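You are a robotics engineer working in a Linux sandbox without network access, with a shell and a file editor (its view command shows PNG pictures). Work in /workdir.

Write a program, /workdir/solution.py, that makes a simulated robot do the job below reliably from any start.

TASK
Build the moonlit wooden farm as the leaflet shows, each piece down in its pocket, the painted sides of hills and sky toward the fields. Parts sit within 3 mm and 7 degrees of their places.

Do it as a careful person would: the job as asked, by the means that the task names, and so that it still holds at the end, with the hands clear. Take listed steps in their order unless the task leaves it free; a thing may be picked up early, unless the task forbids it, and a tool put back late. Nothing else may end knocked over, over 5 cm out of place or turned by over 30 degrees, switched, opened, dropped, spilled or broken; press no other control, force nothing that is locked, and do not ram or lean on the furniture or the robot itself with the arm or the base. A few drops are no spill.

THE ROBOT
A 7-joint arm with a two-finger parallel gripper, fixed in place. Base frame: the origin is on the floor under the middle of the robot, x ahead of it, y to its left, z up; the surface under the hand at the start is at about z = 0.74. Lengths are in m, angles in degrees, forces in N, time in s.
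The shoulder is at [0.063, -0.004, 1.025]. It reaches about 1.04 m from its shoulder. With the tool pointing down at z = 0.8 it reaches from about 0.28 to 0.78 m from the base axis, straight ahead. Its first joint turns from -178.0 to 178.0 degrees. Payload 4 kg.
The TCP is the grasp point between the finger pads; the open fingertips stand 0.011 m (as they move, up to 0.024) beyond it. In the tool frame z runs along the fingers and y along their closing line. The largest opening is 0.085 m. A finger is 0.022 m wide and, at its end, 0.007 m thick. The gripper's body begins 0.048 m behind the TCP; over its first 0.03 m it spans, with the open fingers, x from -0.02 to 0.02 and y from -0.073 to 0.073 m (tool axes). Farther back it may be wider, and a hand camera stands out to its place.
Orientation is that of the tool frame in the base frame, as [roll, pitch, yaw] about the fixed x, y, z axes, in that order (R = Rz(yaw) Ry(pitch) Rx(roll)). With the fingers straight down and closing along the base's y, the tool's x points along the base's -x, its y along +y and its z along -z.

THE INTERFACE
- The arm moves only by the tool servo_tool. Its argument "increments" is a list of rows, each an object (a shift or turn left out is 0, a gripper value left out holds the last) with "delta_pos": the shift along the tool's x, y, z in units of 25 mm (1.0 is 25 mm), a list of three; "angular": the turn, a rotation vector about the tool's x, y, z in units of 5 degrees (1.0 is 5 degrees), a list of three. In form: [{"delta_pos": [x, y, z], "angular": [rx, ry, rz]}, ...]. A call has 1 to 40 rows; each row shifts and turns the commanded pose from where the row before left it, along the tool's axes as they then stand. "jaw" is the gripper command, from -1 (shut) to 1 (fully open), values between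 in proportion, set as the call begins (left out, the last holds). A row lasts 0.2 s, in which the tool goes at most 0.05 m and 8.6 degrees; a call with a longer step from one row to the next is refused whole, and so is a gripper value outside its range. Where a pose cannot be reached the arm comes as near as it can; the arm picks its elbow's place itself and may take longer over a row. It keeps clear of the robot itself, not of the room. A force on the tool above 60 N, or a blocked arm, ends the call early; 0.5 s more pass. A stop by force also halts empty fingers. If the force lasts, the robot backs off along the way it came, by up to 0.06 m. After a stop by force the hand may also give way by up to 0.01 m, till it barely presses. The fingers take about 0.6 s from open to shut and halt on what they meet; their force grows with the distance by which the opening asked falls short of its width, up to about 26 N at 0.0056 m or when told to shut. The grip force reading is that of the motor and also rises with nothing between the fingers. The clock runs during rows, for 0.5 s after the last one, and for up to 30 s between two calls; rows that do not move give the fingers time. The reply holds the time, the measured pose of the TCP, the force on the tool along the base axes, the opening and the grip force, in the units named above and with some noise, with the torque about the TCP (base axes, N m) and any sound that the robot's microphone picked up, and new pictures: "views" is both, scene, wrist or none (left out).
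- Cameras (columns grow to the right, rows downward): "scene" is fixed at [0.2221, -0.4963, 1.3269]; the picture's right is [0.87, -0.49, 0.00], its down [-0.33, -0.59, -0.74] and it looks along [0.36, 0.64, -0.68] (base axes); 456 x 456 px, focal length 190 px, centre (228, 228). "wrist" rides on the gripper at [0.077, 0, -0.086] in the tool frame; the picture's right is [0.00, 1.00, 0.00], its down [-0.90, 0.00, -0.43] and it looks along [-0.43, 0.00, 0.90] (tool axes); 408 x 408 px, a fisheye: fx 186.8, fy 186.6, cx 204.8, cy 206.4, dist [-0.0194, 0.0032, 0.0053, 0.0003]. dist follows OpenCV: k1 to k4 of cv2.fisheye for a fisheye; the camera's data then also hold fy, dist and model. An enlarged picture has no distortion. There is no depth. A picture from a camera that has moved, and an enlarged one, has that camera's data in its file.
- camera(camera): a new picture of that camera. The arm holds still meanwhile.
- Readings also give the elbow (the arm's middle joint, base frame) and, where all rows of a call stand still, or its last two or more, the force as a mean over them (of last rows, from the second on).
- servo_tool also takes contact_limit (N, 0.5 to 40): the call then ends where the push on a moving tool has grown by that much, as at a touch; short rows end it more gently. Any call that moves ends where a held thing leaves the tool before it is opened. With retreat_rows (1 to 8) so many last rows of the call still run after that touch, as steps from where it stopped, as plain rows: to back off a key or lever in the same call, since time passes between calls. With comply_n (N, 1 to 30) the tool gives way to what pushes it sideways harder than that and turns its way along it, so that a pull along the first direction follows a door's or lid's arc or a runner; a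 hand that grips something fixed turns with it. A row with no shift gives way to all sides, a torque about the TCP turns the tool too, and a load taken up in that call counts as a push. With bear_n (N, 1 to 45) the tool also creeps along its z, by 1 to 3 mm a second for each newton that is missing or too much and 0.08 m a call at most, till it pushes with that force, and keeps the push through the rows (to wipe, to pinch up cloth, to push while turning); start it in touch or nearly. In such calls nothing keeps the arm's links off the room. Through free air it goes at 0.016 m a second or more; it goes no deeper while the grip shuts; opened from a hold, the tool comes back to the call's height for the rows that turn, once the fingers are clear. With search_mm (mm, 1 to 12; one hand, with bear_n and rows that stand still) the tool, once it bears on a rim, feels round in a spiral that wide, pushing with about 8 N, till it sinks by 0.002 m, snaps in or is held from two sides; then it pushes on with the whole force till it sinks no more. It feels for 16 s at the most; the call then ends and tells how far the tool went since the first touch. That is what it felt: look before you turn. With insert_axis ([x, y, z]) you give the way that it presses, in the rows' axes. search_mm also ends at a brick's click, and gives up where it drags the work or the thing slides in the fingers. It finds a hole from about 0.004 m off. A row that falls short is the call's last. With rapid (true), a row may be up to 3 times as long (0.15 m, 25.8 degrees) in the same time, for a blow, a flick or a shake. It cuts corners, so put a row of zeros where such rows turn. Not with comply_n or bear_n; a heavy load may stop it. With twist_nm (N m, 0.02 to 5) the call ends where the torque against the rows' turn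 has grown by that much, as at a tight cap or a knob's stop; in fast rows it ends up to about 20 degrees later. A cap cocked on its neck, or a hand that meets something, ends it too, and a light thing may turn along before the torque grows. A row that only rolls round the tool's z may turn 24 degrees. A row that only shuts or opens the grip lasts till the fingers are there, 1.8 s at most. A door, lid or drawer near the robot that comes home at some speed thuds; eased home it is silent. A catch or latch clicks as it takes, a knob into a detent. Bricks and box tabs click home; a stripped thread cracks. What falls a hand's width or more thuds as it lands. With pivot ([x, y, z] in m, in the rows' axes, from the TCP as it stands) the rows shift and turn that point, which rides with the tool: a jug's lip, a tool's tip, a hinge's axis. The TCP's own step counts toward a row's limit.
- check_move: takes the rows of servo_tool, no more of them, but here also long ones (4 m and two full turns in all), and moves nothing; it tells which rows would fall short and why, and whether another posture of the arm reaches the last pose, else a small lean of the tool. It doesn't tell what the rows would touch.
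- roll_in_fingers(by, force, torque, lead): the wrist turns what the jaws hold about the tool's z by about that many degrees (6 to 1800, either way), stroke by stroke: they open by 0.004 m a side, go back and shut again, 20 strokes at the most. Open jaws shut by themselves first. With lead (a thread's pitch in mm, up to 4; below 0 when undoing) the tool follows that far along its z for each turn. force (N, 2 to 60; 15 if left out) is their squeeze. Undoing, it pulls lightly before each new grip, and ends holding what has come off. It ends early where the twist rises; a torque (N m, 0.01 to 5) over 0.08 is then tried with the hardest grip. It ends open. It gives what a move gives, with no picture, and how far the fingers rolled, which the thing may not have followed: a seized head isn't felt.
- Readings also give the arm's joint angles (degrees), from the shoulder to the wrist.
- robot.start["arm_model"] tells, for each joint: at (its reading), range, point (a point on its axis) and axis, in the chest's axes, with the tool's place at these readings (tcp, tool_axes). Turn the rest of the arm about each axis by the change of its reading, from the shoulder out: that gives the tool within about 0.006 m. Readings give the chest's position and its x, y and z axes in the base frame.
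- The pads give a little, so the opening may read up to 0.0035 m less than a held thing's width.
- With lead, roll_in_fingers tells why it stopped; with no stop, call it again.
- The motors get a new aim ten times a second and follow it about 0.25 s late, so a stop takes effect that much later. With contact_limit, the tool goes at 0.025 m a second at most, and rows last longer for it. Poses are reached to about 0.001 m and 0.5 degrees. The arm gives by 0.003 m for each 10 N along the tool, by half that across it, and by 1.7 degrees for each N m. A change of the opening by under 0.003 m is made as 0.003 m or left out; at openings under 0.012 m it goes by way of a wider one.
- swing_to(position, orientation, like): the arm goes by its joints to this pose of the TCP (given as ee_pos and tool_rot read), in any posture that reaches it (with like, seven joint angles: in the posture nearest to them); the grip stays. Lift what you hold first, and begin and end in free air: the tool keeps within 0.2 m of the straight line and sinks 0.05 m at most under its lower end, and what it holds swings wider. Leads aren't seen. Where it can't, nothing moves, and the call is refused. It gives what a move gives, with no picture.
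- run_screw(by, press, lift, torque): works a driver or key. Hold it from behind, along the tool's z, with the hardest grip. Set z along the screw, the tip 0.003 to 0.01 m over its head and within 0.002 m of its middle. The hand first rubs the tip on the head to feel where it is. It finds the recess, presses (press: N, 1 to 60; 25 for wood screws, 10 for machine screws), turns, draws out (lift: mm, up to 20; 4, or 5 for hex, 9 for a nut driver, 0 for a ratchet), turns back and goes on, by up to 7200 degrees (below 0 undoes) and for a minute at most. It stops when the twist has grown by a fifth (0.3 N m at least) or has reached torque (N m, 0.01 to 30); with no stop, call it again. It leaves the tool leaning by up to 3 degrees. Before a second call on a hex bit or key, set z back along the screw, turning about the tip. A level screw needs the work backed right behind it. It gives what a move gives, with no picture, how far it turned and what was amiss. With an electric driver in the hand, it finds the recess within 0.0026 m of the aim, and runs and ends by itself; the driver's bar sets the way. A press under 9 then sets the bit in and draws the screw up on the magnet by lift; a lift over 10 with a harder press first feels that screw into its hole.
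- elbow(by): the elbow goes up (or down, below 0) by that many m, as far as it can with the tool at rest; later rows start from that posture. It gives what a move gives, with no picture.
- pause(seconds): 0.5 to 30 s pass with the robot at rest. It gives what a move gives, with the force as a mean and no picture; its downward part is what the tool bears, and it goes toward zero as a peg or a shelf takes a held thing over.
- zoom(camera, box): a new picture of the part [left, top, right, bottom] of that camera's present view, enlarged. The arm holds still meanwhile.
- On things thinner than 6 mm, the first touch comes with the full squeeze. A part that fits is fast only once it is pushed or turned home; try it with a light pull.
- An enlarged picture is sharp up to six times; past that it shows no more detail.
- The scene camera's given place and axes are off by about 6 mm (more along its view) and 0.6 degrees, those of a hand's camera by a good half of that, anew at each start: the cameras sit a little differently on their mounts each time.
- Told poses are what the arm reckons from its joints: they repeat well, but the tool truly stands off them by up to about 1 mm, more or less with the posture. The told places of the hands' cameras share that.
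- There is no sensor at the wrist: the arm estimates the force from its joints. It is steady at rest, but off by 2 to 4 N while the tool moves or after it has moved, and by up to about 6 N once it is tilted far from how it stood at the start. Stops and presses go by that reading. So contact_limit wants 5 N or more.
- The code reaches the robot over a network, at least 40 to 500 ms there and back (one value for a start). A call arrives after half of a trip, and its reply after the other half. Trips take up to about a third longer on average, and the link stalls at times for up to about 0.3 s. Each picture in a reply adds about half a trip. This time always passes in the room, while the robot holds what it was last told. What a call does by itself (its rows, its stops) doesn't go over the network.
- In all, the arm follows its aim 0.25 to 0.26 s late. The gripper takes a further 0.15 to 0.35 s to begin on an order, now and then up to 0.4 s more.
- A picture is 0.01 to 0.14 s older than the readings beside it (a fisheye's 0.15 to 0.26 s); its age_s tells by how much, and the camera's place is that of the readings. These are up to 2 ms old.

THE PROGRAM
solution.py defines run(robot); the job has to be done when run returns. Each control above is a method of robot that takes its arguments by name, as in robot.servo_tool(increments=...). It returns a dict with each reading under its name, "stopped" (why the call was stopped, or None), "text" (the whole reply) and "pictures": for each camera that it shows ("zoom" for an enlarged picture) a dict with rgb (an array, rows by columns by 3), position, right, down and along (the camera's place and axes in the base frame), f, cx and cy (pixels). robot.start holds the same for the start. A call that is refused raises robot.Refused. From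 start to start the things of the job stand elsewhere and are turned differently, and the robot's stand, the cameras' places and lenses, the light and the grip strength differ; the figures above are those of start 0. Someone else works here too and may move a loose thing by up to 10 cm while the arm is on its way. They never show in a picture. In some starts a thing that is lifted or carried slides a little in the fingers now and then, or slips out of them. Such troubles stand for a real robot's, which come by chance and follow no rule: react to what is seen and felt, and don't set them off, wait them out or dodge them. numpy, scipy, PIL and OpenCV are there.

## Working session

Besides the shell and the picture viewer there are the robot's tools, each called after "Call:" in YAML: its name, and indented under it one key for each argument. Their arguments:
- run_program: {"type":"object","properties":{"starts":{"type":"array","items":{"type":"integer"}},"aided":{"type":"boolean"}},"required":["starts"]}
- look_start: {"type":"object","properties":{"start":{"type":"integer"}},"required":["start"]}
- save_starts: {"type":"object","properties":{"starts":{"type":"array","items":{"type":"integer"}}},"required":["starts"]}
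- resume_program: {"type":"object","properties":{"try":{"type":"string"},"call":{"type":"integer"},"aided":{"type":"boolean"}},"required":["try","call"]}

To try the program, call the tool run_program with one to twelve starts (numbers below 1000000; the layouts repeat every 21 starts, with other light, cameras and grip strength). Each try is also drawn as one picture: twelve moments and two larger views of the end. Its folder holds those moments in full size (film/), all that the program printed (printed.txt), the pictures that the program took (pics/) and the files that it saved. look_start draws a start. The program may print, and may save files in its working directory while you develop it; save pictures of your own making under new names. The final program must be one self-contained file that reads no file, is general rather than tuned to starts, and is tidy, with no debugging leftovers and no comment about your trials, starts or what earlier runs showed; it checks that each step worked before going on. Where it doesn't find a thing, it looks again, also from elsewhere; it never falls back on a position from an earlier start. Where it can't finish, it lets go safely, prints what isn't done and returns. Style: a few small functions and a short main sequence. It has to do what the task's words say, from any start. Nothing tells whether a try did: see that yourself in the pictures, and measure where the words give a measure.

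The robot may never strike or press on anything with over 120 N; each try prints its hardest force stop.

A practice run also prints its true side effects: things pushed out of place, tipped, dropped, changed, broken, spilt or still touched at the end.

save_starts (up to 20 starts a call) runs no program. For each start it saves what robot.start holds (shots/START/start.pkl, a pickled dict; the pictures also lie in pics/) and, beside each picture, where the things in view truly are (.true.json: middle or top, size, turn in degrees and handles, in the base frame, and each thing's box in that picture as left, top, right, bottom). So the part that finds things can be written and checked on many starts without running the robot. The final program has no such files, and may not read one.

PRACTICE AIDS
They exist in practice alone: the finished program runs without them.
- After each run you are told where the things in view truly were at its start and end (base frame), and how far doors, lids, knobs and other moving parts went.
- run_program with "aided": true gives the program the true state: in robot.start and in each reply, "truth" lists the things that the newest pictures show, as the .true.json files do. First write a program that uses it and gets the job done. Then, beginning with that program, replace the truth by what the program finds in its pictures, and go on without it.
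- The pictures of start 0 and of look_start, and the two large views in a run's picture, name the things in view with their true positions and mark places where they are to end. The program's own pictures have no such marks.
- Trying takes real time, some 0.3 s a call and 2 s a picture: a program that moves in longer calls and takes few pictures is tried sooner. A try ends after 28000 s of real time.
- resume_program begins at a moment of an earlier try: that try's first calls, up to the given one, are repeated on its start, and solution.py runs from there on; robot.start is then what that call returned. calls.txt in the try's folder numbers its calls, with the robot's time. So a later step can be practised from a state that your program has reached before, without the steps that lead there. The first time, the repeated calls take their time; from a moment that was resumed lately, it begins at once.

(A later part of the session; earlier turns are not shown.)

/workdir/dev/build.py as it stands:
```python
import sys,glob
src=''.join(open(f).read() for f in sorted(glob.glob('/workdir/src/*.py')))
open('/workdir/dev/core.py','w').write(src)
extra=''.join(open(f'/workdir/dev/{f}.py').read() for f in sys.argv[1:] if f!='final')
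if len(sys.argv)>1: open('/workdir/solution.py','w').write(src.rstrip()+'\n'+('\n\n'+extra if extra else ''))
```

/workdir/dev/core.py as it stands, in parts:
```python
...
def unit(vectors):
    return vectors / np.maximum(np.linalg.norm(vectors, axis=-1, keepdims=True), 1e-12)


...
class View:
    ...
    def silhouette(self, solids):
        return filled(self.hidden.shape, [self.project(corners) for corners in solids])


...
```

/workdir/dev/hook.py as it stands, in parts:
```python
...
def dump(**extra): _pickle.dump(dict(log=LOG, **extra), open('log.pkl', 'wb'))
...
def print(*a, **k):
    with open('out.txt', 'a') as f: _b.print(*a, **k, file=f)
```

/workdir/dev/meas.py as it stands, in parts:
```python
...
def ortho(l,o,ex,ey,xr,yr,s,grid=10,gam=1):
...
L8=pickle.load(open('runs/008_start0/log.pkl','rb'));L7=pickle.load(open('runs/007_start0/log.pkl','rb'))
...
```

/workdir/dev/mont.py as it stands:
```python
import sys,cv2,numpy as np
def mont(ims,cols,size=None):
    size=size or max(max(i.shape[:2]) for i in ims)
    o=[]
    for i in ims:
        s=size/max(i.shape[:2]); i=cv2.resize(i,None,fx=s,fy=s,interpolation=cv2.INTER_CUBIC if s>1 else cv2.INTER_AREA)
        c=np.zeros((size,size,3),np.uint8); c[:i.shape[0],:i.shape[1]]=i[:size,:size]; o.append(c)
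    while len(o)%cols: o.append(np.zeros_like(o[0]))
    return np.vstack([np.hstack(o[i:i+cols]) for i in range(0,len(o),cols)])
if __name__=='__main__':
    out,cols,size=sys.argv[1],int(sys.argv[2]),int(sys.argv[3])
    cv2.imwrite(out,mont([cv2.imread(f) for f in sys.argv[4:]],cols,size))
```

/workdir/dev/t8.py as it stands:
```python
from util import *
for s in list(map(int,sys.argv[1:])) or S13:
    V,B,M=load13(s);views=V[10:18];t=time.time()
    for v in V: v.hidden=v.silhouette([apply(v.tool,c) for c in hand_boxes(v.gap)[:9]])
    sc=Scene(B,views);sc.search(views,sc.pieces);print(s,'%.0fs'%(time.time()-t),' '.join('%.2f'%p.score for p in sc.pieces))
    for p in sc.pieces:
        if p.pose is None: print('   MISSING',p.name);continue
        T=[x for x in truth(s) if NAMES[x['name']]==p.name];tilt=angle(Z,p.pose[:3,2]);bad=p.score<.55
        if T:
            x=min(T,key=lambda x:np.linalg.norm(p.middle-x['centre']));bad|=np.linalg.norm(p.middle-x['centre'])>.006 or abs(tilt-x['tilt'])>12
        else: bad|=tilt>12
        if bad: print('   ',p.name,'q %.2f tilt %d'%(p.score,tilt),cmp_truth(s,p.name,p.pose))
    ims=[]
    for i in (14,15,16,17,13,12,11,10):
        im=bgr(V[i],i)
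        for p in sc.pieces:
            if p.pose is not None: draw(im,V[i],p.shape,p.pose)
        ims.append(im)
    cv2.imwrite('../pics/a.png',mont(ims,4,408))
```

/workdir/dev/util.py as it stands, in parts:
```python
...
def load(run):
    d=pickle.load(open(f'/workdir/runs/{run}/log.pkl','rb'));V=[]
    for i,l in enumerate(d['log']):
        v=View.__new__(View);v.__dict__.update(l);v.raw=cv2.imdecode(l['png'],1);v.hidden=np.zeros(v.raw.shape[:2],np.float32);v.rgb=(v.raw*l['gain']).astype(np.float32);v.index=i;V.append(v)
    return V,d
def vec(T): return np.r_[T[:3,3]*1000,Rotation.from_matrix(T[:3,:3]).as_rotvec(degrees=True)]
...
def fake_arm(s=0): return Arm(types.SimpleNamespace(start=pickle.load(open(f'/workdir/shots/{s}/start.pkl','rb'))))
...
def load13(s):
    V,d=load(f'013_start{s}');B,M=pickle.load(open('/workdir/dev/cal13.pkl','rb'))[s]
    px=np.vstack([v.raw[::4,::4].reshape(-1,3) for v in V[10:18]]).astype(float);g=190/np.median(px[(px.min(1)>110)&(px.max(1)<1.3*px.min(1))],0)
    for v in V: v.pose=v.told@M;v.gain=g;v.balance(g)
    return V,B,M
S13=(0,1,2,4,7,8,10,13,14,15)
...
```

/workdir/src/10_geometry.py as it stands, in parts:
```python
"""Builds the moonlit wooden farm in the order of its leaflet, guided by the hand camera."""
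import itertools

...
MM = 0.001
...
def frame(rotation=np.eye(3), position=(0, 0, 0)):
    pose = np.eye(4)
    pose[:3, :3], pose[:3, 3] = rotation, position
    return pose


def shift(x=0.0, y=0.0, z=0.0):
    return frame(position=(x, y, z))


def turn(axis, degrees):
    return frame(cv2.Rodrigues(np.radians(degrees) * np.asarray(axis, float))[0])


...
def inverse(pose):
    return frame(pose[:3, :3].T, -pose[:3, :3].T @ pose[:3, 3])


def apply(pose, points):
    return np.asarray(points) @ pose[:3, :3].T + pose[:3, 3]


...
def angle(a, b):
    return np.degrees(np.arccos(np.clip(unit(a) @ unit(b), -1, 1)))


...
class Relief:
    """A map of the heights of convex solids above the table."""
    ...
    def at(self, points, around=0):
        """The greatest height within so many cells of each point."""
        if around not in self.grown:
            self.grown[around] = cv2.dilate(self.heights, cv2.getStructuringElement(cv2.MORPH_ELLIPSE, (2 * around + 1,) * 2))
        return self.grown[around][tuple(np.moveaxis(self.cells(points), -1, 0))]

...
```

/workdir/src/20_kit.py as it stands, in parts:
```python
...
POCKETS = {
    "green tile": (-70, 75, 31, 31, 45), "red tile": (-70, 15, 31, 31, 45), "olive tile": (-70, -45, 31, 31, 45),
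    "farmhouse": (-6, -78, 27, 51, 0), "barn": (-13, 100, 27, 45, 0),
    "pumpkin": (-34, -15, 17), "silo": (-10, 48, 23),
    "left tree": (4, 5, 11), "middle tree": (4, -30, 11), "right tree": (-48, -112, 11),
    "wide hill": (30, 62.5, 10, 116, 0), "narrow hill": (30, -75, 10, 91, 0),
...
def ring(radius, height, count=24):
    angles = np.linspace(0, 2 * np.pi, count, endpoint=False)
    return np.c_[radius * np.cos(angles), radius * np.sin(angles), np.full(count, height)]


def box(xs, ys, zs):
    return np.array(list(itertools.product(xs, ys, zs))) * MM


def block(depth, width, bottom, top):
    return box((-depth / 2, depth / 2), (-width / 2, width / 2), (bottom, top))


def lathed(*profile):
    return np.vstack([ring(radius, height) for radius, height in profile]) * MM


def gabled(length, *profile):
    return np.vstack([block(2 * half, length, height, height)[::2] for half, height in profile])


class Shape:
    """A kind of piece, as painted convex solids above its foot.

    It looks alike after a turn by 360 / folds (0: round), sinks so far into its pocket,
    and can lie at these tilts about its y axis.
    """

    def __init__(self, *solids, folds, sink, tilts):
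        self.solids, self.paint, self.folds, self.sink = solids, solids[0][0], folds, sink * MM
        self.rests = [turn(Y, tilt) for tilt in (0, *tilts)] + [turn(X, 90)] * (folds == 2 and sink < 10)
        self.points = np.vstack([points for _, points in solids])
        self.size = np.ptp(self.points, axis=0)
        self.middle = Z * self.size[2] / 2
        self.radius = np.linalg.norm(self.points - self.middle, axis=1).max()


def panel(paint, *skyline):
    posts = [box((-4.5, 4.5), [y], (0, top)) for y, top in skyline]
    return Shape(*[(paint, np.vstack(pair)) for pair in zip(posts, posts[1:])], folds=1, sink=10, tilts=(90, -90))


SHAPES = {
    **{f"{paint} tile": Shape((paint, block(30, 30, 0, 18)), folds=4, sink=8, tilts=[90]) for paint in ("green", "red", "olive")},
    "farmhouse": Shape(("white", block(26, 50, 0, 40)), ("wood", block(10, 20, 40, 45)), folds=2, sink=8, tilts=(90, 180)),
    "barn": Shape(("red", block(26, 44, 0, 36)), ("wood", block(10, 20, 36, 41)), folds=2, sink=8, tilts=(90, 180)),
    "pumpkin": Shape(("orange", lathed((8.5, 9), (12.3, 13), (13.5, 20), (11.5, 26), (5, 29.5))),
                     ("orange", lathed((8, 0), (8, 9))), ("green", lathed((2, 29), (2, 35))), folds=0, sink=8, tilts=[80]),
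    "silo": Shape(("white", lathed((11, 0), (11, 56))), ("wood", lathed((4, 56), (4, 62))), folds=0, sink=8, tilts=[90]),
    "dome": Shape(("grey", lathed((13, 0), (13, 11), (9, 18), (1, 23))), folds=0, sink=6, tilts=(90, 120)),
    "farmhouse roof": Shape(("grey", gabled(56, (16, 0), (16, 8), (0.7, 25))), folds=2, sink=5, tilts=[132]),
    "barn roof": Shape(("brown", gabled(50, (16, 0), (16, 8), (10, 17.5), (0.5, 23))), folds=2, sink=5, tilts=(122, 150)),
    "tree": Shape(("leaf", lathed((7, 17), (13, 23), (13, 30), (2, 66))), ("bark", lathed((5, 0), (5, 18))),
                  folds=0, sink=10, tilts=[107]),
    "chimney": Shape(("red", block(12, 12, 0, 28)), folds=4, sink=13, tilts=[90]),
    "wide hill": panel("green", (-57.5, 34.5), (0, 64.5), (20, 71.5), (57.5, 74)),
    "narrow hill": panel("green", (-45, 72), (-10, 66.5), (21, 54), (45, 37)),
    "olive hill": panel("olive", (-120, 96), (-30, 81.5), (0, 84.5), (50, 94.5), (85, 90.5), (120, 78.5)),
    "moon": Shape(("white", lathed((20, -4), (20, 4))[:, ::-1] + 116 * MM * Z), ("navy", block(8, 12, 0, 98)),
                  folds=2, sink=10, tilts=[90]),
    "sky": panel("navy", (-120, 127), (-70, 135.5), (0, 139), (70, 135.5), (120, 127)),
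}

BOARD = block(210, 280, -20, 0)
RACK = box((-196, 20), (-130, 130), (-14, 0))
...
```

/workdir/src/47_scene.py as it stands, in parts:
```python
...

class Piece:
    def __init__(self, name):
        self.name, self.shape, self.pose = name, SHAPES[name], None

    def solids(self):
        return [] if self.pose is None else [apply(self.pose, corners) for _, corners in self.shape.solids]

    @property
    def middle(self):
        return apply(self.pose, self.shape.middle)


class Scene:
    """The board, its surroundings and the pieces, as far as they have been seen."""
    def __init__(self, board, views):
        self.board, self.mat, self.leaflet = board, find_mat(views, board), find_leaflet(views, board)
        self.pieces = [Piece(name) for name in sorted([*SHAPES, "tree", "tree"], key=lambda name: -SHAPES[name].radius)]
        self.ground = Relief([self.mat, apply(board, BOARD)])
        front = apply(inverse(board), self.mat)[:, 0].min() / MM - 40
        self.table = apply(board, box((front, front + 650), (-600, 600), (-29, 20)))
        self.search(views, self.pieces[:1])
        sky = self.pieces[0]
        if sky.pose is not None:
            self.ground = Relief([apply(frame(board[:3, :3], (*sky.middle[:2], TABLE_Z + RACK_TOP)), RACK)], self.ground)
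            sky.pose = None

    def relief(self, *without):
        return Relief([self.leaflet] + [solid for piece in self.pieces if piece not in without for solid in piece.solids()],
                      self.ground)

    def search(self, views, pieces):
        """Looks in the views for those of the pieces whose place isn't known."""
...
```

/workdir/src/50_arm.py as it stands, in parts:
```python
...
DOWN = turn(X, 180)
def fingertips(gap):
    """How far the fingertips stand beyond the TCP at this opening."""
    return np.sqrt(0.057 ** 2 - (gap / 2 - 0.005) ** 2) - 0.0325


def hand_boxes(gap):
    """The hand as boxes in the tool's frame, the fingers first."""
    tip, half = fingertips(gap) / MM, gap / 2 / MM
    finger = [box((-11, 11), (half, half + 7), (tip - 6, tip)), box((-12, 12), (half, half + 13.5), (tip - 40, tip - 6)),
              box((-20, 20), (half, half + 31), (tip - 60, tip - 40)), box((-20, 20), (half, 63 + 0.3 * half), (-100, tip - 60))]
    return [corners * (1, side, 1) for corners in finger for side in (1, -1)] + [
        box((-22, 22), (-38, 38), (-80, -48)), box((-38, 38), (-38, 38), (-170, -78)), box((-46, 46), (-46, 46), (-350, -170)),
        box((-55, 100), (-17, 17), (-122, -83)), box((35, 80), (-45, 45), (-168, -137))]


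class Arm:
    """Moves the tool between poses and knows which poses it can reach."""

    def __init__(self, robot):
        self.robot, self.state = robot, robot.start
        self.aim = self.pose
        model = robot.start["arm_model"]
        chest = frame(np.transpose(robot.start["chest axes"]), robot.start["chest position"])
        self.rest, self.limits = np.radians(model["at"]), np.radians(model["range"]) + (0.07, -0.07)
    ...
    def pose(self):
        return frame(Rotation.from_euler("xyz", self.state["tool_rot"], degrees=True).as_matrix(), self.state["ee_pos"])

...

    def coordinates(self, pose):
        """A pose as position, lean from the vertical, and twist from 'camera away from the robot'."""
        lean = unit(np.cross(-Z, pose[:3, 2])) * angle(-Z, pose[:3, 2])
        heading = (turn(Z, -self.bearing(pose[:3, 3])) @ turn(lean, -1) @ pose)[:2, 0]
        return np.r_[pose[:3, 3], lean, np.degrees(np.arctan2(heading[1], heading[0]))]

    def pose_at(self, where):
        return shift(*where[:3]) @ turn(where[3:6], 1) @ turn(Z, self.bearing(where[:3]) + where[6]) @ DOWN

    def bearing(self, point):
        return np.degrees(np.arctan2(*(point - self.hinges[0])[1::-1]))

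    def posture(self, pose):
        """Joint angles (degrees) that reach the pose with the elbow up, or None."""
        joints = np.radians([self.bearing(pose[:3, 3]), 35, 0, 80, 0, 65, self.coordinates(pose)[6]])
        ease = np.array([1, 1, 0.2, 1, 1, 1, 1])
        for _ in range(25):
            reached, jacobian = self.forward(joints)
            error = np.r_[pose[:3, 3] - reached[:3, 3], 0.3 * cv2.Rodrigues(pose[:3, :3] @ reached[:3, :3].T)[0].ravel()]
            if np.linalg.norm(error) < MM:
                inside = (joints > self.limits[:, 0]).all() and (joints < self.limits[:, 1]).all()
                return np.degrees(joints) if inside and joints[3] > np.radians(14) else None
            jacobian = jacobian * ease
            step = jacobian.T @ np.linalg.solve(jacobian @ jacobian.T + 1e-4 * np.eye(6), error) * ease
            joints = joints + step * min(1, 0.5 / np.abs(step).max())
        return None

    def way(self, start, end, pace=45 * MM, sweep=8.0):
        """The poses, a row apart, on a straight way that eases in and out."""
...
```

```bash
cd /workdir
python3 - <<'EOF'
s=open('src/20_kit.py').read()
a=s.index('class Shape');b=s.index('BOARD = block')
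s=s[:a]+'''class Shape:
    """A kind of piece, as painted convex solids above its foot.

    It looks alike after a turn by 360 / folds (0: round), sinks so far into its pocket, can lie at these
    tilts about its y axis, and has holds for the fingers: (turn of the closing line from x, width, y, z).
    """

    def __init__(self, *solids, folds, sink, tilts, holds):
        self.solids, self.paint, self.folds, self.sink, self.holds = solids, solids[0][0], folds, sink * MM, holds
        self.rests = [turn(Y, tilt) for tilt in (0, *tilts)] + [turn(X, 90)] * (folds == len(holds) == 2)
        self.twins = [turn(Z, yaw) for yaw in range(0, 360, 360 // (folds or 24))]
        self.points = np.vstack([points for _, points in solids])
        self.size = np.ptp(self.points, axis=0)
        self.middle = Z * self.size[2] / 2
        self.radius = np.linalg.norm(self.points - self.middle, axis=1).max()


def tile(paint):
    return Shape((paint, block(30, 30, 0, 18)), folds=4, sink=8, tilts=[90], holds=[(0, 30, 0, 14), (90, 30, 0, 14)])


def house(paint, width, height):
    return Shape((paint, block(26, width, 0, height)), ("wood", block(10, 20, height, height + 5)),
                 folds=2, sink=8, tilts=(90, 180), holds=[(0, 26, 0, 24), (90, width, 0, 24)])


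def roof(paint, length, tilts, *profile):
    return Shape((paint, gabled(length, (16, 0), (16, 8), *profile)),
                 folds=2, sink=5, tilts=tilts, holds=[(0, 32, 0, 5), (90, length, 0, 10)])


def panel(paint, hold, *skyline):
    posts = [box((-4.5, 4.5), [y], (0, top)) for y, top in skyline]
    return Shape(*[(paint, np.vstack(pair)) for pair in zip(posts, posts[1:])],
                 folds=1, sink=10, tilts=(90, -90), holds=[(0, 9, *hold)])


SHAPES = {
    "green tile": tile("green"), "red tile": tile("red"), "olive tile": tile("olive"),
    "farmhouse": house("white", 50, 40), "barn": house("red", 44, 36),
    "pumpkin": Shape(("orange", lathed((8.5, 9), (12.3, 13), (13.5, 20), (11.5, 26), (5, 29.5))),
                     ("orange", lathed((8, 0), (8, 9))), ("green", lathed((2, 29), (2, 35))),
                     folds=0, sink=8, tilts=[80], holds=[(0, 27, 0, 20)]),
    "silo": Shape(("white", lathed((11, 0), (11, 56))), ("wood", lathed((4, 56), (4, 62))),
                  folds=0, sink=8, tilts=[90], holds=[(0, 22, 0, 36)]),
    "dome": Shape(("grey", lathed((13, 0), (13, 11), (9, 18), (1, 23))), folds=0, sink=6, tilts=(90, 120), holds=[(0, 26, 0, 7)]),
    "farmhouse roof": roof("grey", 56, [132], (0.7, 25)), "barn roof": roof("brown", 50, (122, 150), (10, 17.5), (0.5, 23)),
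    "tree": Shape(("leaf", lathed((7, 17), (13, 23), (13, 30), (2, 66))), ("bark", lathed((5, 0), (5, 18))),
                  folds=0, sink=10, tilts=[107], holds=[(0, 26, 0, 27)]),
    "chimney": Shape(("red", block(12, 12, 0, 28)), folds=4, sink=13, tilts=[90], holds=[(0, 12, 0, 22), (90, 12, 0, 22)]),
    "wide hill": panel("green", (6, 48), (-57.5, 34.5), (0, 64.5), (20, 71.5), (57.5, 74)),
    "narrow hill": panel("green", (-4, 48), (-45, 72), (-10, 66.5), (21, 54), (45, 37)),
    "olive hill": panel("olive", (0, 66), (-120, 96), (-30, 81.5), (0, 84.5), (50, 94.5), (85, 90.5), (120, 78.5)),
    "moon": Shape(("white", lathed((20, -4), (20, 4))[:, ::-1] + 116 * MM * Z), ("navy", block(8, 12, 0, 98)),
                  folds=2, sink=10, tilts=[90], holds=[(0, 8, 0, 116)]),
    "sky": panel("navy", (0, 120), (-120, 127), (-70, 135.5), (0, 139), (70, 135.5), (120, 127)),
}

# The leaflet's steps, and for the pieces that sit on another one, that one and the height on it.
STEPS = ["green tile", "red tile", "olive tile", "farmhouse", "barn", "pumpkin", "silo", "dome", "farmhouse roof",
         "barn roof", "left tree", "middle tree", "right tree", "chimney", "wide hill", "narrow hill", "olive hill",
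         "moon", "sky"]
STACKED = {"dome": ("silo", 56), "farmhouse roof": ("farmhouse", 40), "barn roof": ("barn", 36),
           "chimney": ("farmhouse roof", 12)}

'''+s[b:]
open('src/20_kit.py','w').write(s)

s=open('src/47_scene.py').read()
s=s.replace('''    def relief(self''','''    def seat(self, place):
        """The pose in which a piece sits home in that place."""
        if place in STACKED:
            return self.seated[STACKED[place][0]].pose @ shift(z=STACKED[place][1] * MM)
        x, y, *size = POCKETS[place]
        return self.board @ shift(x * MM, y * MM, -SHAPES[kind(place)].sink) @ turn(Z, sum(size[2:]))

    def relief(self''').replace('''class Piece:''','''def kind(place):
    return "tree" if place.endswith("tree") else place


class Piece:''').replace("        self.ground = Relief([self.mat,","        self.seated = {}\n        self.ground = Relief([self.mat,")
open('src/47_scene.py','w').write(s)
s=open('src/10_geometry.py').read().replace("import itertools","import functools\nimport itertools\nfrom collections import namedtuple")
open('src/10_geometry.py','w').write(s)
EOF
cat > src/60_plan.py <<'EOF'
# ---------------------------------------------------------------- choosing a grasp

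Plan = namedtuple("Plan", "cost grasp width target")
PICK_ROOM, RELEASE_ROOM = 10 * MM, 6 * MM


def surface(corners, spacing):
    """Points all over the box around the corners."""
    low, high = corners.min(0), corners.max(0)
    points = np.array(list(itertools.product(*(np.linspace(a, b, int((b - a) / spacing) + 2) for a, b in zip(low, high)))))
    return points[((points == low) | (points == high)).any(1)]


@functools.lru_cache(None)
def hand_points(gap):
    boxes = [surface(corners, 4 * MM if corners[:, 2].max() > 0 else 9 * MM) for corners in hand_boxes(gap)]
    wrist = [ring(39 if behind < 170 else 48, -behind) * MM for behind in (*range(78, 200, 10), *range(200, 360, 25))]
    return np.vstack(boxes + wrist)


def grasps(shape, pitches):
    """The ways to hold a piece: a cost, the tool's pose in the piece's frame and the width."""
    for (yaw, width, y, z), pitch, bite in itertools.product(shape.holds, pitches, (12, 8, 4.5, 2.5, 0)):
        for side in range(90, 450, 180 if shape.folds else 15):
            tool = turn(Z, yaw + side) @ DOWN @ turn(Y, pitch) @ shift(z=bite * MM - fingertips(width * MM))
            yield 0.4 * (12 - bite) ** 2, shift(0, y * MM, z * MM) @ tool, width * MM


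def plan_move(arm, relief, shape, pose, targets, lean):
    """The easiest way to take a piece and put it at one of the targets with the hand leaning so far at most, or None."""
    costs, reachable = {}, {}

    def awkwardness(tool, gap):
        key = (tool.round(3) + 0).tobytes(), gap
        if key not in costs:
            points = apply(tool, hand_points(gap))
            free = [(points[:, 2] - relief.at(points, around)).min() > 1.2 * MM for around in (1, 2, 4, 7)]
            twist = arm.coordinates(tool)[6]
            costs[key] = (np.inf, 70, 25, 8, 0)[sum(free)] + angle(-Z, tool[:3, 2]) + (twist / 60) ** 4 / 2, twist
        return costs[key]

    def reaches(tool):
        key = (tool.round(2) + 0).tobytes()
        if key not in reachable:
            reachable[key] = all(arm.posture(shift(z=rise) @ tool) is not None for rise in (0.05, 0))
        return reachable[key]

    plans = []
    for cost, grasp, width in grasps(shape, [pitch for pitch in (-5, 5, *range(-70, 71, 10)) if abs(pitch) <= lean]):
        pick = pose @ grasp
        if angle(-Z, pick[:3, 2]) < 65 and abs(pick[2, 1]) < (0.6 if shape.folds else 0.3):
            picking, twist = awkwardness(pick, width + PICK_ROOM)
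            for target in targets if picking < np.inf else ():
                placing, last_twist = awkwardness(target @ grasp, width + RELEASE_ROOM)
                turning = 0.12 * abs(last_twist - twist) + 0.04 * abs(twist - arm.state["joint angles"][6])
                plans.append(Plan(cost + picking + placing + turning + 60 * abs(pick[2, 1]), grasp, width, target))
    for plan in sorted(plans, key=lambda plan: plan.cost):
        if plan.cost < np.inf and reaches(pose @ plan.grasp) and reaches(plan.target @ plan.grasp):
            return plan
    return None


EOF
python3 - <<'EOF'
s=open('/workdir/src/50_arm.py').read()
a=s.index('def hand_boxes');b=s.index('class Arm')
s=s[:a]+'''def finger_boxes(gap):
    """The fingers and the palm as boxes in the tool's frame."""
    tip, half = fingertips(gap) / MM, gap / 2 / MM
    finger = [box((-11, 11), (half, half + 7), (tip - 6, tip)), box((-12, 12), (half, half + 13.5), (tip - 40, tip - 6)),
              box((-20, 20), (half, half + 31), (tip - 60, tip - 40)), box((-20, 20), (half, 63 + 0.3 * half), (-100, tip - 60))]
    return [corners * (1, side, 1) for corners in finger for side in (1, -1)] + [box((-22, 22), (-38, 38), (-80, -48))]


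def hand_boxes(gap):
    return finger_boxes(gap) + [box((-57, 102), (-19, 19), (-122, -81)), box((35, 82), (-47, 47), (-168, -135))]


'''+s[b:]
open('/workdir/src/50_arm.py','w').write(s)
EOF
python3 dev/build.py; cd dev; cat > t12.py <<'EOF'
from util import *
import os
for s in list(map(int,sys.argv[1:])) or S13:
    if os.path.exists(f'/tmp/sc{s}.pkl'): sc=pickle.load(open(f'/tmp/sc{s}.pkl','rb'))
    else:
        V,B,M=load13(s);views=V[10:18]
        for v in V: v.hidden=v.silhouette([apply(v.tool,c) for c in finger_boxes(v.gap)])
        sc=Scene(B,views);sc.search(views,sc.pieces);pickle.dump(sc,open(f'/tmp/sc{s}.pkl','wb'))
    arm=fake_arm(s);t=time.time();out=[]
    for pl in STEPS:
        p=[p for p in sc.pieces if p.name==kind(pl) and p not in sc.seated.values()][0];p.shape=SHAPES[p.name]
        if not p.shape.folds: p.pose=p.pose@turn(Z,np.degrees(np.arctan2(p.pose[2,1],p.pose[2,0])))
        if pl=='sky' and p.pose[:3,0]@sc.board[:3,0]<0: p.pose=p.pose@turn(Z,180)
        seat=sc.seat(pl);P=plan_move(arm,sc.relief(p),p.shape,p.pose,[seat@w for w in p.shape.twins],30)
        if P is None: out.append(f'**{pl} NONE tilt {angle(Z,p.pose[:3,2]):.0f} at {vec(inverse(sc.board)@p.pose)[:2].round()} r {np.linalg.norm((p.middle-arm.hinges[0])[:2]):.3f}**')
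        elif P.cost>70 or s==0: out.append(f'{pl} c{P.cost:.0f} w{P.width*1000:.0f} pitch{angle(-Z,P.grasp[:3,2]):.0f} tip{apply(P.grasp,Z*fingertips(P.width))[2]*1000:.0f} tw{arm.coordinates(p.pose@P.grasp)[6]:.0f}>{arm.coordinates(P.target@P.grasp)[6]:.0f}')
        p.pose=seat;sc.seated[pl]=p
    print(s,'%.0fs'%(time.time()-t),' | '.join(out))
EOF
export OMP_NUM_THREADS=1; python3 t12.py 0 1 2 4 7 > /tmp/o1 & python3 t12.py 8 10 13 14 15 >/tmp/o2; wait; cat /tmp/o1 /tmp/o2
```

```text
0 13s green tile c41 w30 pitch0 tip10 tw-38>-64 | red tile c31 w30 pitch0 tip10 tw74>35 | olive tile c31 w30 pitch0 tip10 tw-35>-45 | farmhouse c8 w50 pitch0 tip12 tw38>4 | barn c17 w26 pitch0 tip12 tw-14>70 | pumpkin c47 w27 pitch5 tip12 tw-1>-5 | silo c5 w22 pitch0 tip24 tw58>62 | dome c27 w26 pitch0 tip2 tw42>47 | farmhouse roof c103 w32 pitch20 tip5 tw23>93 | **barn roof NONE tilt 0 at [-174. -387.] r 0.418** | left tree c81 w26 pitch10 tip25 tw87>97 | middle tree c66 w26 pitch0 tip24 tw69>73 | right tree c96 w26 pitch20 tip23 tw-48>-124 | **chimney NONE tilt 90 at [  28. -444.] r 0.591** | wide hill c246 w9 pitch20 tip48 tw48>77 | **narrow hill NONE tilt 0 at [  7. 210.] r 0.494** | **olive hill NONE tilt 0 at [ 62. 280.] r 0.578** | moon c12 w8 pitch0 tip104 tw39>89 | sky c79 w9 pitch0 tip108 tw58>85
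1 5s **green tile NONE tilt 0 at [170. 268.] r 0.754** | red tile c71 w30 pitch5 tip12 tw111>43 | **silo NONE tilt 90 at [ -56. -481.] r 0.654** | **middle tree NONE tilt 0 at [163. 179.] r 0.720** | **right tree NONE tilt 107 at [200.  98.] r 0.773** | wide hill c250 w9 pitch20 tip48 tw58>84 | narrow hill c147 w9 pitch0 tip48 tw-111>-82 | **olive hill NONE tilt 0 at [ 62. 280.] r 0.659** | sky c102 w9 pitch10 tip108 tw-113>-90
2 7s red tile c78 w30 pitch10 tip12 tw113>34 | middle tree c77 w26 pitch5 tip25 tw70>72 | **right tree NONE tilt 107 at [198.  76.] r 0.677** | wide hill c247 w9 pitch20 tip48 tw48>76 | **narrow hill NONE tilt 0 at [  7. 210.] r 0.514** | **olive hill NONE tilt 0 at [ 62. 280.] r 0.598**
4 7s red tile c87 w30 pitch10 tip12 tw-61>-47 | **middle tree NONE tilt 107 at [-51. 329.] r 0.447** | wide hill c251 w9 pitch20 tip48 tw48>82 | **narrow hill NONE tilt 0 at [  7. 210.] r 0.425** | **olive hill NONE tilt 0 at [ 62. 280.] r 0.508**
7 7s **barn roof NONE tilt 15 at [-196. -261.] r 0.235** | middle tree c79 w26 pitch5 tip25 tw86>65 | right tree c160 w26 pitch10 tip27 tw-28>18 | **chimney NONE tilt 90 at [ -31. -444.] r 0.473** | wide hill c201 w9 pitch20 tip48 tw41>69 | narrow hill c146 w9 pitch0 tip48 tw51>88 | **olive hill NONE tilt 0 at [ 62. 280.] r 0.569** | sky c78 w9 pitch0 tip108 tw52>78
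8 11s **dome NONE tilt 120 at [ -68. -462.] r 0.689** | middle tree c87 w26 pitch0 tip27 tw-84>-82 | **right tree NONE tilt 0 at [153. 233.] r 0.711** | wide hill c250 w9 pitch20 tip48 tw62>89 | narrow hill c146 w9 pitch0 tip48 tw-107>-77 | **olive hill NONE tilt 0 at [ 62. 280.] r 0.639** | sky c72 w9 pitch0 tip118 tw-110>-86
10 6s green tile c86 w30 pitch5 tip14 tw-3>34 | olive tile c72 w30 pitch0 tip12 tw10>51 | pumpkin c122 w27 pitch30 tip16 tw74>16 | **middle tree NONE tilt 0 at [163. 297.] r 0.712** | wide hill c247 w9 pitch20 tip48 tw55>83 | narrow hill c147 w9 pitch0 tip48 tw67>98 | **olive hill NONE tilt 0 at [ 62. 279.] r 0.614**
13 7s middle tree c81 w26 pitch5 tip25 tw-92>-102 | wide hill c206 w9 pitch20 tip48 tw55>83 | narrow hill c148 w9 pitch0 tip48 tw-113>-82 | **olive hill NONE tilt 0 at [ 62. 280.] r 0.616**
14 7s red tile c84 w30 pitch0 tip10 tw165>126 | **silo NONE tilt 90 at [ -83. -476.] r 0.560** | middle tree c80 w26 pitch5 tip25 tw72>72 | right tree c168 w26 pitch30 tip23 tw94>54 | wide hill c203 w9 pitch20 tip48 tw51>77 | **narrow hill NONE tilt 0 at [  7. 210.] r 0.557** | **olive hill NONE tilt 0 at [ 62. 280.] r 0.640** | sky c73 w9 pitch0 tip118 tw61>85
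15 7s middle tree c84 w26 pitch5 tip25 tw67>66 | **right tree NONE tilt 107 at [215. 190.] r 0.740** | wide hill c201 w9 pitch20 tip48 tw45>71 | **narrow hill NONE tilt 0 at [  7. 210.] r 0.540** | **olive hill NONE tilt 0 at [ 62. 280.] r 0.626**
```

```bash
cd /workdir && python3 - <<'EOF'
import sys;sys.path.insert(0,'dev')
from meas import *
ims=[ortho(L8[i],L8[i]['p'],L8[i]['R'][:,k],-L8[i]['R'][:,2],(-110,110),(-30,190),2.6,10,.5) for i,k in((0,1),(3,1),(5,0))]
print([L8[i]['gap'] for i in range(6)])
cv2.imwrite('pics/a.png',mont(ims,3,572))
EOF
```

```text
[0.0, 0.0301, 0.0549, 0.0847, 0.0847, 0.0847]
```

View /workdir/pics/a.png

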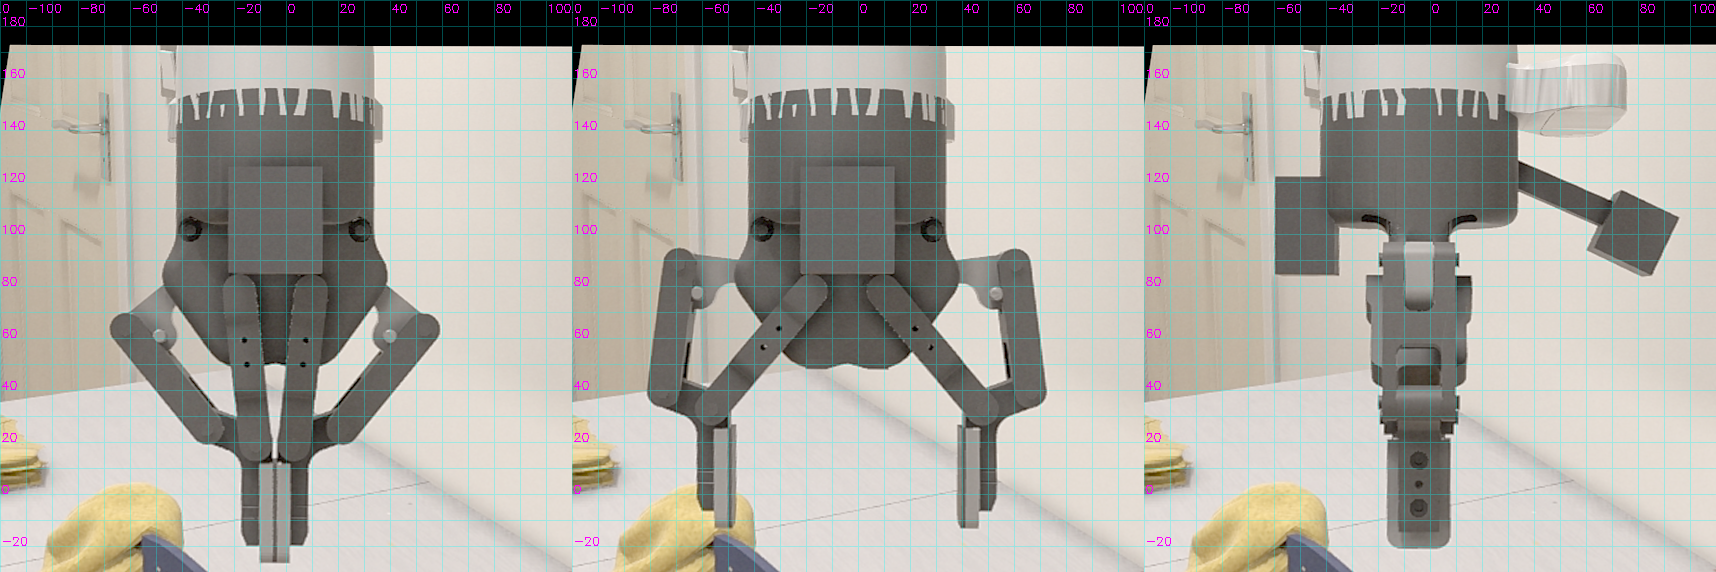

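```bash
cd /workdir && python3 - <<'EOF'
s=open('/workdir/src/50_arm.py').read()
a=s.index('def finger_boxes');b=s.index('class Arm')
s=s[:a]+'''def finger_links(gap):
    """The fingers in the tool's frame, as solids between two rectangles each."""
    tip, half = fingertips(gap) / MM, gap / 2 / MM
    levels = [(11, half, half + 7, tip), (11.5, half, half + 7, tip - 5), (12, half, half + 13.5, tip - 6),
              (12, half, half + 14, tip - 38), (20, half, half + 31, tip - 46), (20, 0, 64 + 0.3 * half, -58 - 0.6 * half),
              (20, 0, 50 + 0.5 * half, -100)]
    cuts = [box((-x, x), (inner, outer), [z]) for x, inner, outer, z in levels]
    return [np.vstack(pair) * (1, side, 1) for pair in zip(cuts, cuts[1:]) for side in (1, -1)]


@functools.lru_cache(None)
def hand_points(gap):
    """Points all over the fingers, the cameras and the wrist."""
    cameras = [box((-57, 102), (-19, 19), (-122, -82)), box((35, 82), (-47, 47), (-168, -135))]
    points = [ring(39 if behind < 170 else 48, -behind) * MM for behind in (*range(100, 200, 10), *range(200, 360, 25))]
    for corners in finger_links(gap) + cameras:
        grid = corners.reshape(2, 2, 2, 3)
        for _ in range(3):
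            count = 2 + int(np.abs(grid[1] - grid[0]).max() / (5 * MM if corners[:, 2].max() > -0.03 else 10 * MM))
            grid = np.linspace(grid[0], grid[1], count, axis=2)
        points.append(grid[np.pad(np.zeros(np.array(grid.shape[:3]) - 2, bool), 1, constant_values=True)])
    return np.vstack(points)


'''+s[b:]
open('/workdir/src/50_arm.py','w').write(s)
s=open('/workdir/src/60_plan.py').read()
a=s.index('def surface');b=s.index('def grasps');s=s[:a]+s[b:]
s=s.replace("10 * MM, 6 * MM","8 * MM, 5 * MM")
open('/workdir/src/60_plan.py','w').write(s)
s=open('/workdir/src/20_kit.py').read().replace('panel("olive", (0, 66)','panel("olive", (35, 80)')
open('/workdir/src/20_kit.py','w').write(s)
s=open('/workdir/dev/t12.py').read().replace('finger_boxes','finger_links')
s=s.replace("        elif P.cost>70 or s==0","""        if P is None:
            Q=plan_move(arm,sc.relief(p),p.shape,p.pose,[shift(*apply(sc.board,(0,-.2,.1)))@turn(Z,a)@frame(p.pose[:3,:3]) for a in range(0,360,30)],70)
            out[-1]+=' stuck' if Q is None else f' move c{Q.cost:.0f} lean {(inverse(sc.board)@p.pose@Q.grasp)[:2,2]*-1}'
        elif P.cost>100""")
open('/workdir/dev/t12.py','w').write(s)
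EOF
sed -i 's/hand_boxes(v.gap)\[:9\]/finger_links(v.gap)/' dev/t8.py
python3 dev/build.py; cd dev; export OMP_NUM_THREADS=1; python3 t12.py 0 1 2 4 7 > /tmp/o1 & python3 t12.py 8 10 13 14 15 >/tmp/o2; wait; cat /tmp/o1 /tmp/o2
```

```text
0 9s farmhouse roof c103 w32 pitch20 tip5 tw23>93 | **barn roof NONE tilt 0 at [-174. -387.] r 0.418** move c65 lean [0. 0.] | **chimney NONE tilt 90 at [  28. -444.] r 0.591** stuck | wide hill c121 w9 pitch20 tip44 tw48>76 | **narrow hill NONE tilt 0 at [  7. 210.] r 0.494** move c19 lean [0. 0.]
1 10s **green tile NONE tilt 0 at [170. 268.] r 0.754** stuck | **silo NONE tilt 90 at [ -56. -481.] r 0.654** move c67 lean [-0.    0.34] | **middle tree NONE tilt 0 at [163. 179.] r 0.720** stuck | **right tree NONE tilt 107 at [200.  98.] r 0.773** stuck | wide hill c125 w9 pitch20 tip44 tw58>83 | narrow hill c139 w9 pitch0 tip48 tw-111>-82 | olive hill c141 w9 pitch0 tip80 tw62>86 | sky c102 w9 pitch10 tip108 tw-113>-90
2 10s **right tree NONE tilt 107 at [198.  76.] r 0.677** stuck | wide hill c121 w9 pitch20 tip44 tw48>76 | narrow hill c139 w9 pitch0 tip48 tw59>93 | olive hill c101 w9 pitch5 tip80 tw53>79
4 8s **middle tree NONE tilt 107 at [-51. 329.] r 0.447** stuck | wide hill c126 w9 pitch20 tip44 tw48>82 | narrow hill c143 w9 pitch0 tip48 tw-119>-78
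7 10s **barn roof NONE tilt 15 at [-196. -261.] r 0.235** move c66 lean [0.26 0.03] | right tree c192 w26 pitch20 tip27 tw137>49 | **chimney NONE tilt 90 at [ -31. -444.] r 0.473** stuck | wide hill c121 w9 pitch20 tip44 tw40>68 | narrow hill c138 w9 pitch0 tip48 tw51>88 | olive hill c101 w9 pitch5 tip80 tw46>72
8 11s **dome NONE tilt 120 at [ -68. -462.] r 0.689** stuck | **right tree NONE tilt 0 at [153. 233.] r 0.711** stuck | wide hill c125 w9 pitch20 tip44 tw61>88 | narrow hill c138 w9 pitch0 tip48 tw-107>-77 | olive hill c150 w9 pitch5 tip80 tw-114>-89
10 11s pumpkin c120 w27 pitch20 tip16 tw75>31 | **middle tree NONE tilt 0 at [163. 297.] r 0.712** stuck | wide hill c122 w9 pitch20 tip44 tw55>83 | narrow hill c139 w9 pitch0 tip48 tw67>98
13 9s wide hill c126 w9 pitch20 tip44 tw55>83 | narrow hill c140 w9 pitch0 tip48 tw-113>-82 | olive hill c106 w9 pitch5 tip80 tw60>86
14 8s **silo NONE tilt 90 at [ -83. -476.] r 0.560** move c65 lean [0.01 0.34] | right tree c123 w26 pitch30 tip23 tw94>54 | wide hill c123 w9 pitch20 tip44 tw51>77 | narrow hill c159 w9 pitch5 tip48 tw62>93 | olive hill c149 w9 pitch5 tip80 tw56>80
15 9s **right tree NONE tilt 107 at [215. 190.] r 0.740** stuck | wide hill c121 w9 pitch20 tip44 tw45>70 | narrow hill c138 w9 pitch0 tip48 tw55>87 | olive hill c110 w9 pitch5 tip76 tw50>74
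```

```bash
cd /workdir && cat > src/60_plan.py <<'EOF'
# ---------------------------------------------------------------- choosing a grasp

Plan = namedtuple("Plan", "cost grasp width target")
PICK_ROOM, RELEASE_ROOM = 8 * MM, 5 * MM


def grasps(shape, pose, lean):
    """The ways to hold a piece with the hand leaning so far at most, as lists of variants of one direction.

    A variant is a cost, the tool's pose in the piece's frame, and the width.
    """
    sides = range(90, 450, 180 if shape.folds else 15)
    for (yaw, width, y, z), side, pitch in itertools.product(shape.holds, sides, (-5, 5, *range(-180, 180, 10))):
        tool = shift(0, y * MM, z * MM) @ turn(Z, yaw + side) @ DOWN @ turn(Y, pitch)
        if angle(-Z, (pose @ tool)[:3, 2]) < lean and abs((pose @ tool)[2, 1]) < (0.6 if shape.folds else 0.2):
            yield sorted(((0.3 * (12 - bite) ** 2 + 5 * abs(aside), tool @ shift(aside * MM, 0, bite * MM - fingertips(width * MM)),
                           width * MM) for bite in (12, 8, 4.5, 2.5, 0) for aside in (0, 6, -6)), key=lambda variant: variant[0])


def plan_move(arm, relief, shape, pose, targets, lean):
    """The easiest way to take a piece and put it at one of the targets, the hand leaning so far at most there; or None."""
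    cramped, reachable = {}, {}

    def tightness(tool, gap):
        key = (tool.round(3) + 0).tobytes(), gap
        if key not in cramped:
            points = apply(tool, hand_points(gap))
            cramped[key] = next((cost for around, cost in ((1, np.inf), (2, 50), (4, 20), (7, 7))
                                 if (points[:, 2] - relief.at(points, around)).min() < 1.2 * MM), 0)
        return cramped[key]

    def reaches(tool):
        key = (tool.round(2) + 0).tobytes()
        if key not in reachable:
            reachable[key] = all(arm.posture(shift(z=rise) @ tool) is not None for rise in (0.04, 0))
        return reachable[key]

    ways = []
    for variants in grasps(shape, pose, 65):
        pick = pose @ variants[0][1]
        first = arm.twist(pick)
        for target in targets:
            place = target @ variants[0][1]
            if -place[2, 2] > np.cos(np.radians(lean + 1)):
                last = arm.twist(place)
                turning = 0.12 * abs(last - first) + 0.04 * abs(first - arm.state["joint angles"][6]) + (first ** 4 + last ** 4) / 70 ** 4
                leaning = 100 * (1 + pick[2, 2] + abs(pick[2, 1])) + 120 * (1 + place[2, 2]) + 0.7 * angle(-Z, place[:3, 2])
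                ways.append((turning + leaning, variants, target))
    best = Plan(np.inf, None, None, None)
    for effort, variants, target in sorted(ways, key=lambda way: way[0]):
        for cost, grasp, width in variants:
            if effort + cost < best.cost and tightness(pose @ grasp, width + PICK_ROOM) < np.inf:
                cost += effort + tightness(pose @ grasp, width + PICK_ROOM) + tightness(target @ grasp, width + RELEASE_ROOM)
                if cost < best.cost and reaches(pose @ grasp) and reaches(target @ grasp):
                    best = Plan(cost, grasp, width, target)
    return best if best.cost < np.inf else None


EOF
python3 - <<'EOF'
s=open('/workdir/src/50_arm.py').read()
a=s.index('    def coordinates');b=s.index('    def pose_at')
s=s[:a]+'''    def twist(self, pose):
        """How far the hand is turned from having its camera on the side away from the robot."""
        heading = np.degrees(np.arctan2(pose[1, 0] + pose[0, 1], pose[0, 0] - pose[1, 1]))
        return (heading - self.bearing(pose[:3, 3]) + 180) % 360 - 180

    def coordinates(self, pose):
        """A pose as position, lean from the vertical, and twist."""
        return np.r_[pose[:3, 3], unit(np.cross(-Z, pose[:3, 2])) * angle(-Z, pose[:3, 2]), self.twist(pose)]

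'''+s[b:]
s=s.replace("self.coordinates(pose)[6]","self.twist(pose)")
open('/workdir/src/50_arm.py','w').write(s)
s=open('/workdir/src/20_kit.py').read().replace('(35, 80)','(35, 83)').replace('(6, 48)','(10, 57)').replace('(-4, 48)','(-8, 57)').replace('(0, 120)','(0, 125)')
open('/workdir/src/20_kit.py','w').write(s)
EOF
python3 dev/build.py; cd dev; python3 -c "
from util import *
a=fake_arm(0)
for c in ([.5,.2,.9,20,-30,0,100],[.3,-.3,.9,-40,10,0,-150]): print(a.coordinates(a.pose_at(np.array(c,float))))
print(len(hand_points(.03)))"; export OMP_NUM_THREADS=1; python3 t12.py 0 1 2 4 7 > /tmp/o1 & python3 t12.py 8 10 13 14 15 >/tmp/o2; wait; cat /tmp/o1 /tmp/o2
```

```text
[  0.5   0.2   0.9  20.  -30.    0.  100. ]
[   0.3   -0.3    0.9  -40.    10.     0.  -150. ]
3620
0 4s **barn roof NONE tilt 0 at [-174. -387.] r 0.418** move c50 lean [0. 0.] | **chimney NONE tilt 90 at [  28. -444.] r 0.591** move c101 lean [-0.11 -0.32]
1 8s **green tile NONE tilt 0 at [170. 268.] r 0.754** stuck | **silo NONE tilt 90 at [ -56. -481.] r 0.654** move c9 lean [-0. -0.] | **middle tree NONE tilt 0 at [163. 179.] r 0.720** move c286 lean [-0.1  -0.86] | **right tree NONE tilt 107 at [200.  98.] r 0.773** move c73 lean [-0.39 -0.02]
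2 3s **right tree NONE tilt 107 at [198.  76.] r 0.677** move c76 lean [-0.23 -0.01]
4 3s **middle tree NONE tilt 107 at [-51. 329.] r 0.447** move c53 lean [ 0.07 -0.1 ]
7 4s barn roof c148 w32 pitch20 tip7 tw-35>61 | right tree c126 w26 pitch10 tip22 tw-28>17 | **chimney NONE tilt 90 at [ -31. -444.] r 0.473** move c62 lean [ 0. -0.]
8 7s **dome NONE tilt 120 at [ -68. -462.] r 0.689** move c6 lean [-0. -0.] | **right tree NONE tilt 0 at [153. 233.] r 0.711** stuck
10 7s pumpkin c105 w27 pitch20 tip16 tw75>31 | **middle tree NONE tilt 0 at [163. 297.] r 0.712** stuck
13 3s 
14 4s silo c128 w22 pitch30 tip26 tw-48>-71 | right tree c100 w26 pitch5 tip15 tw-27>22
15 3s **right tree NONE tilt 107 at [215. 190.] r 0.740** move c15 lean [-0.05  0.  ]
```

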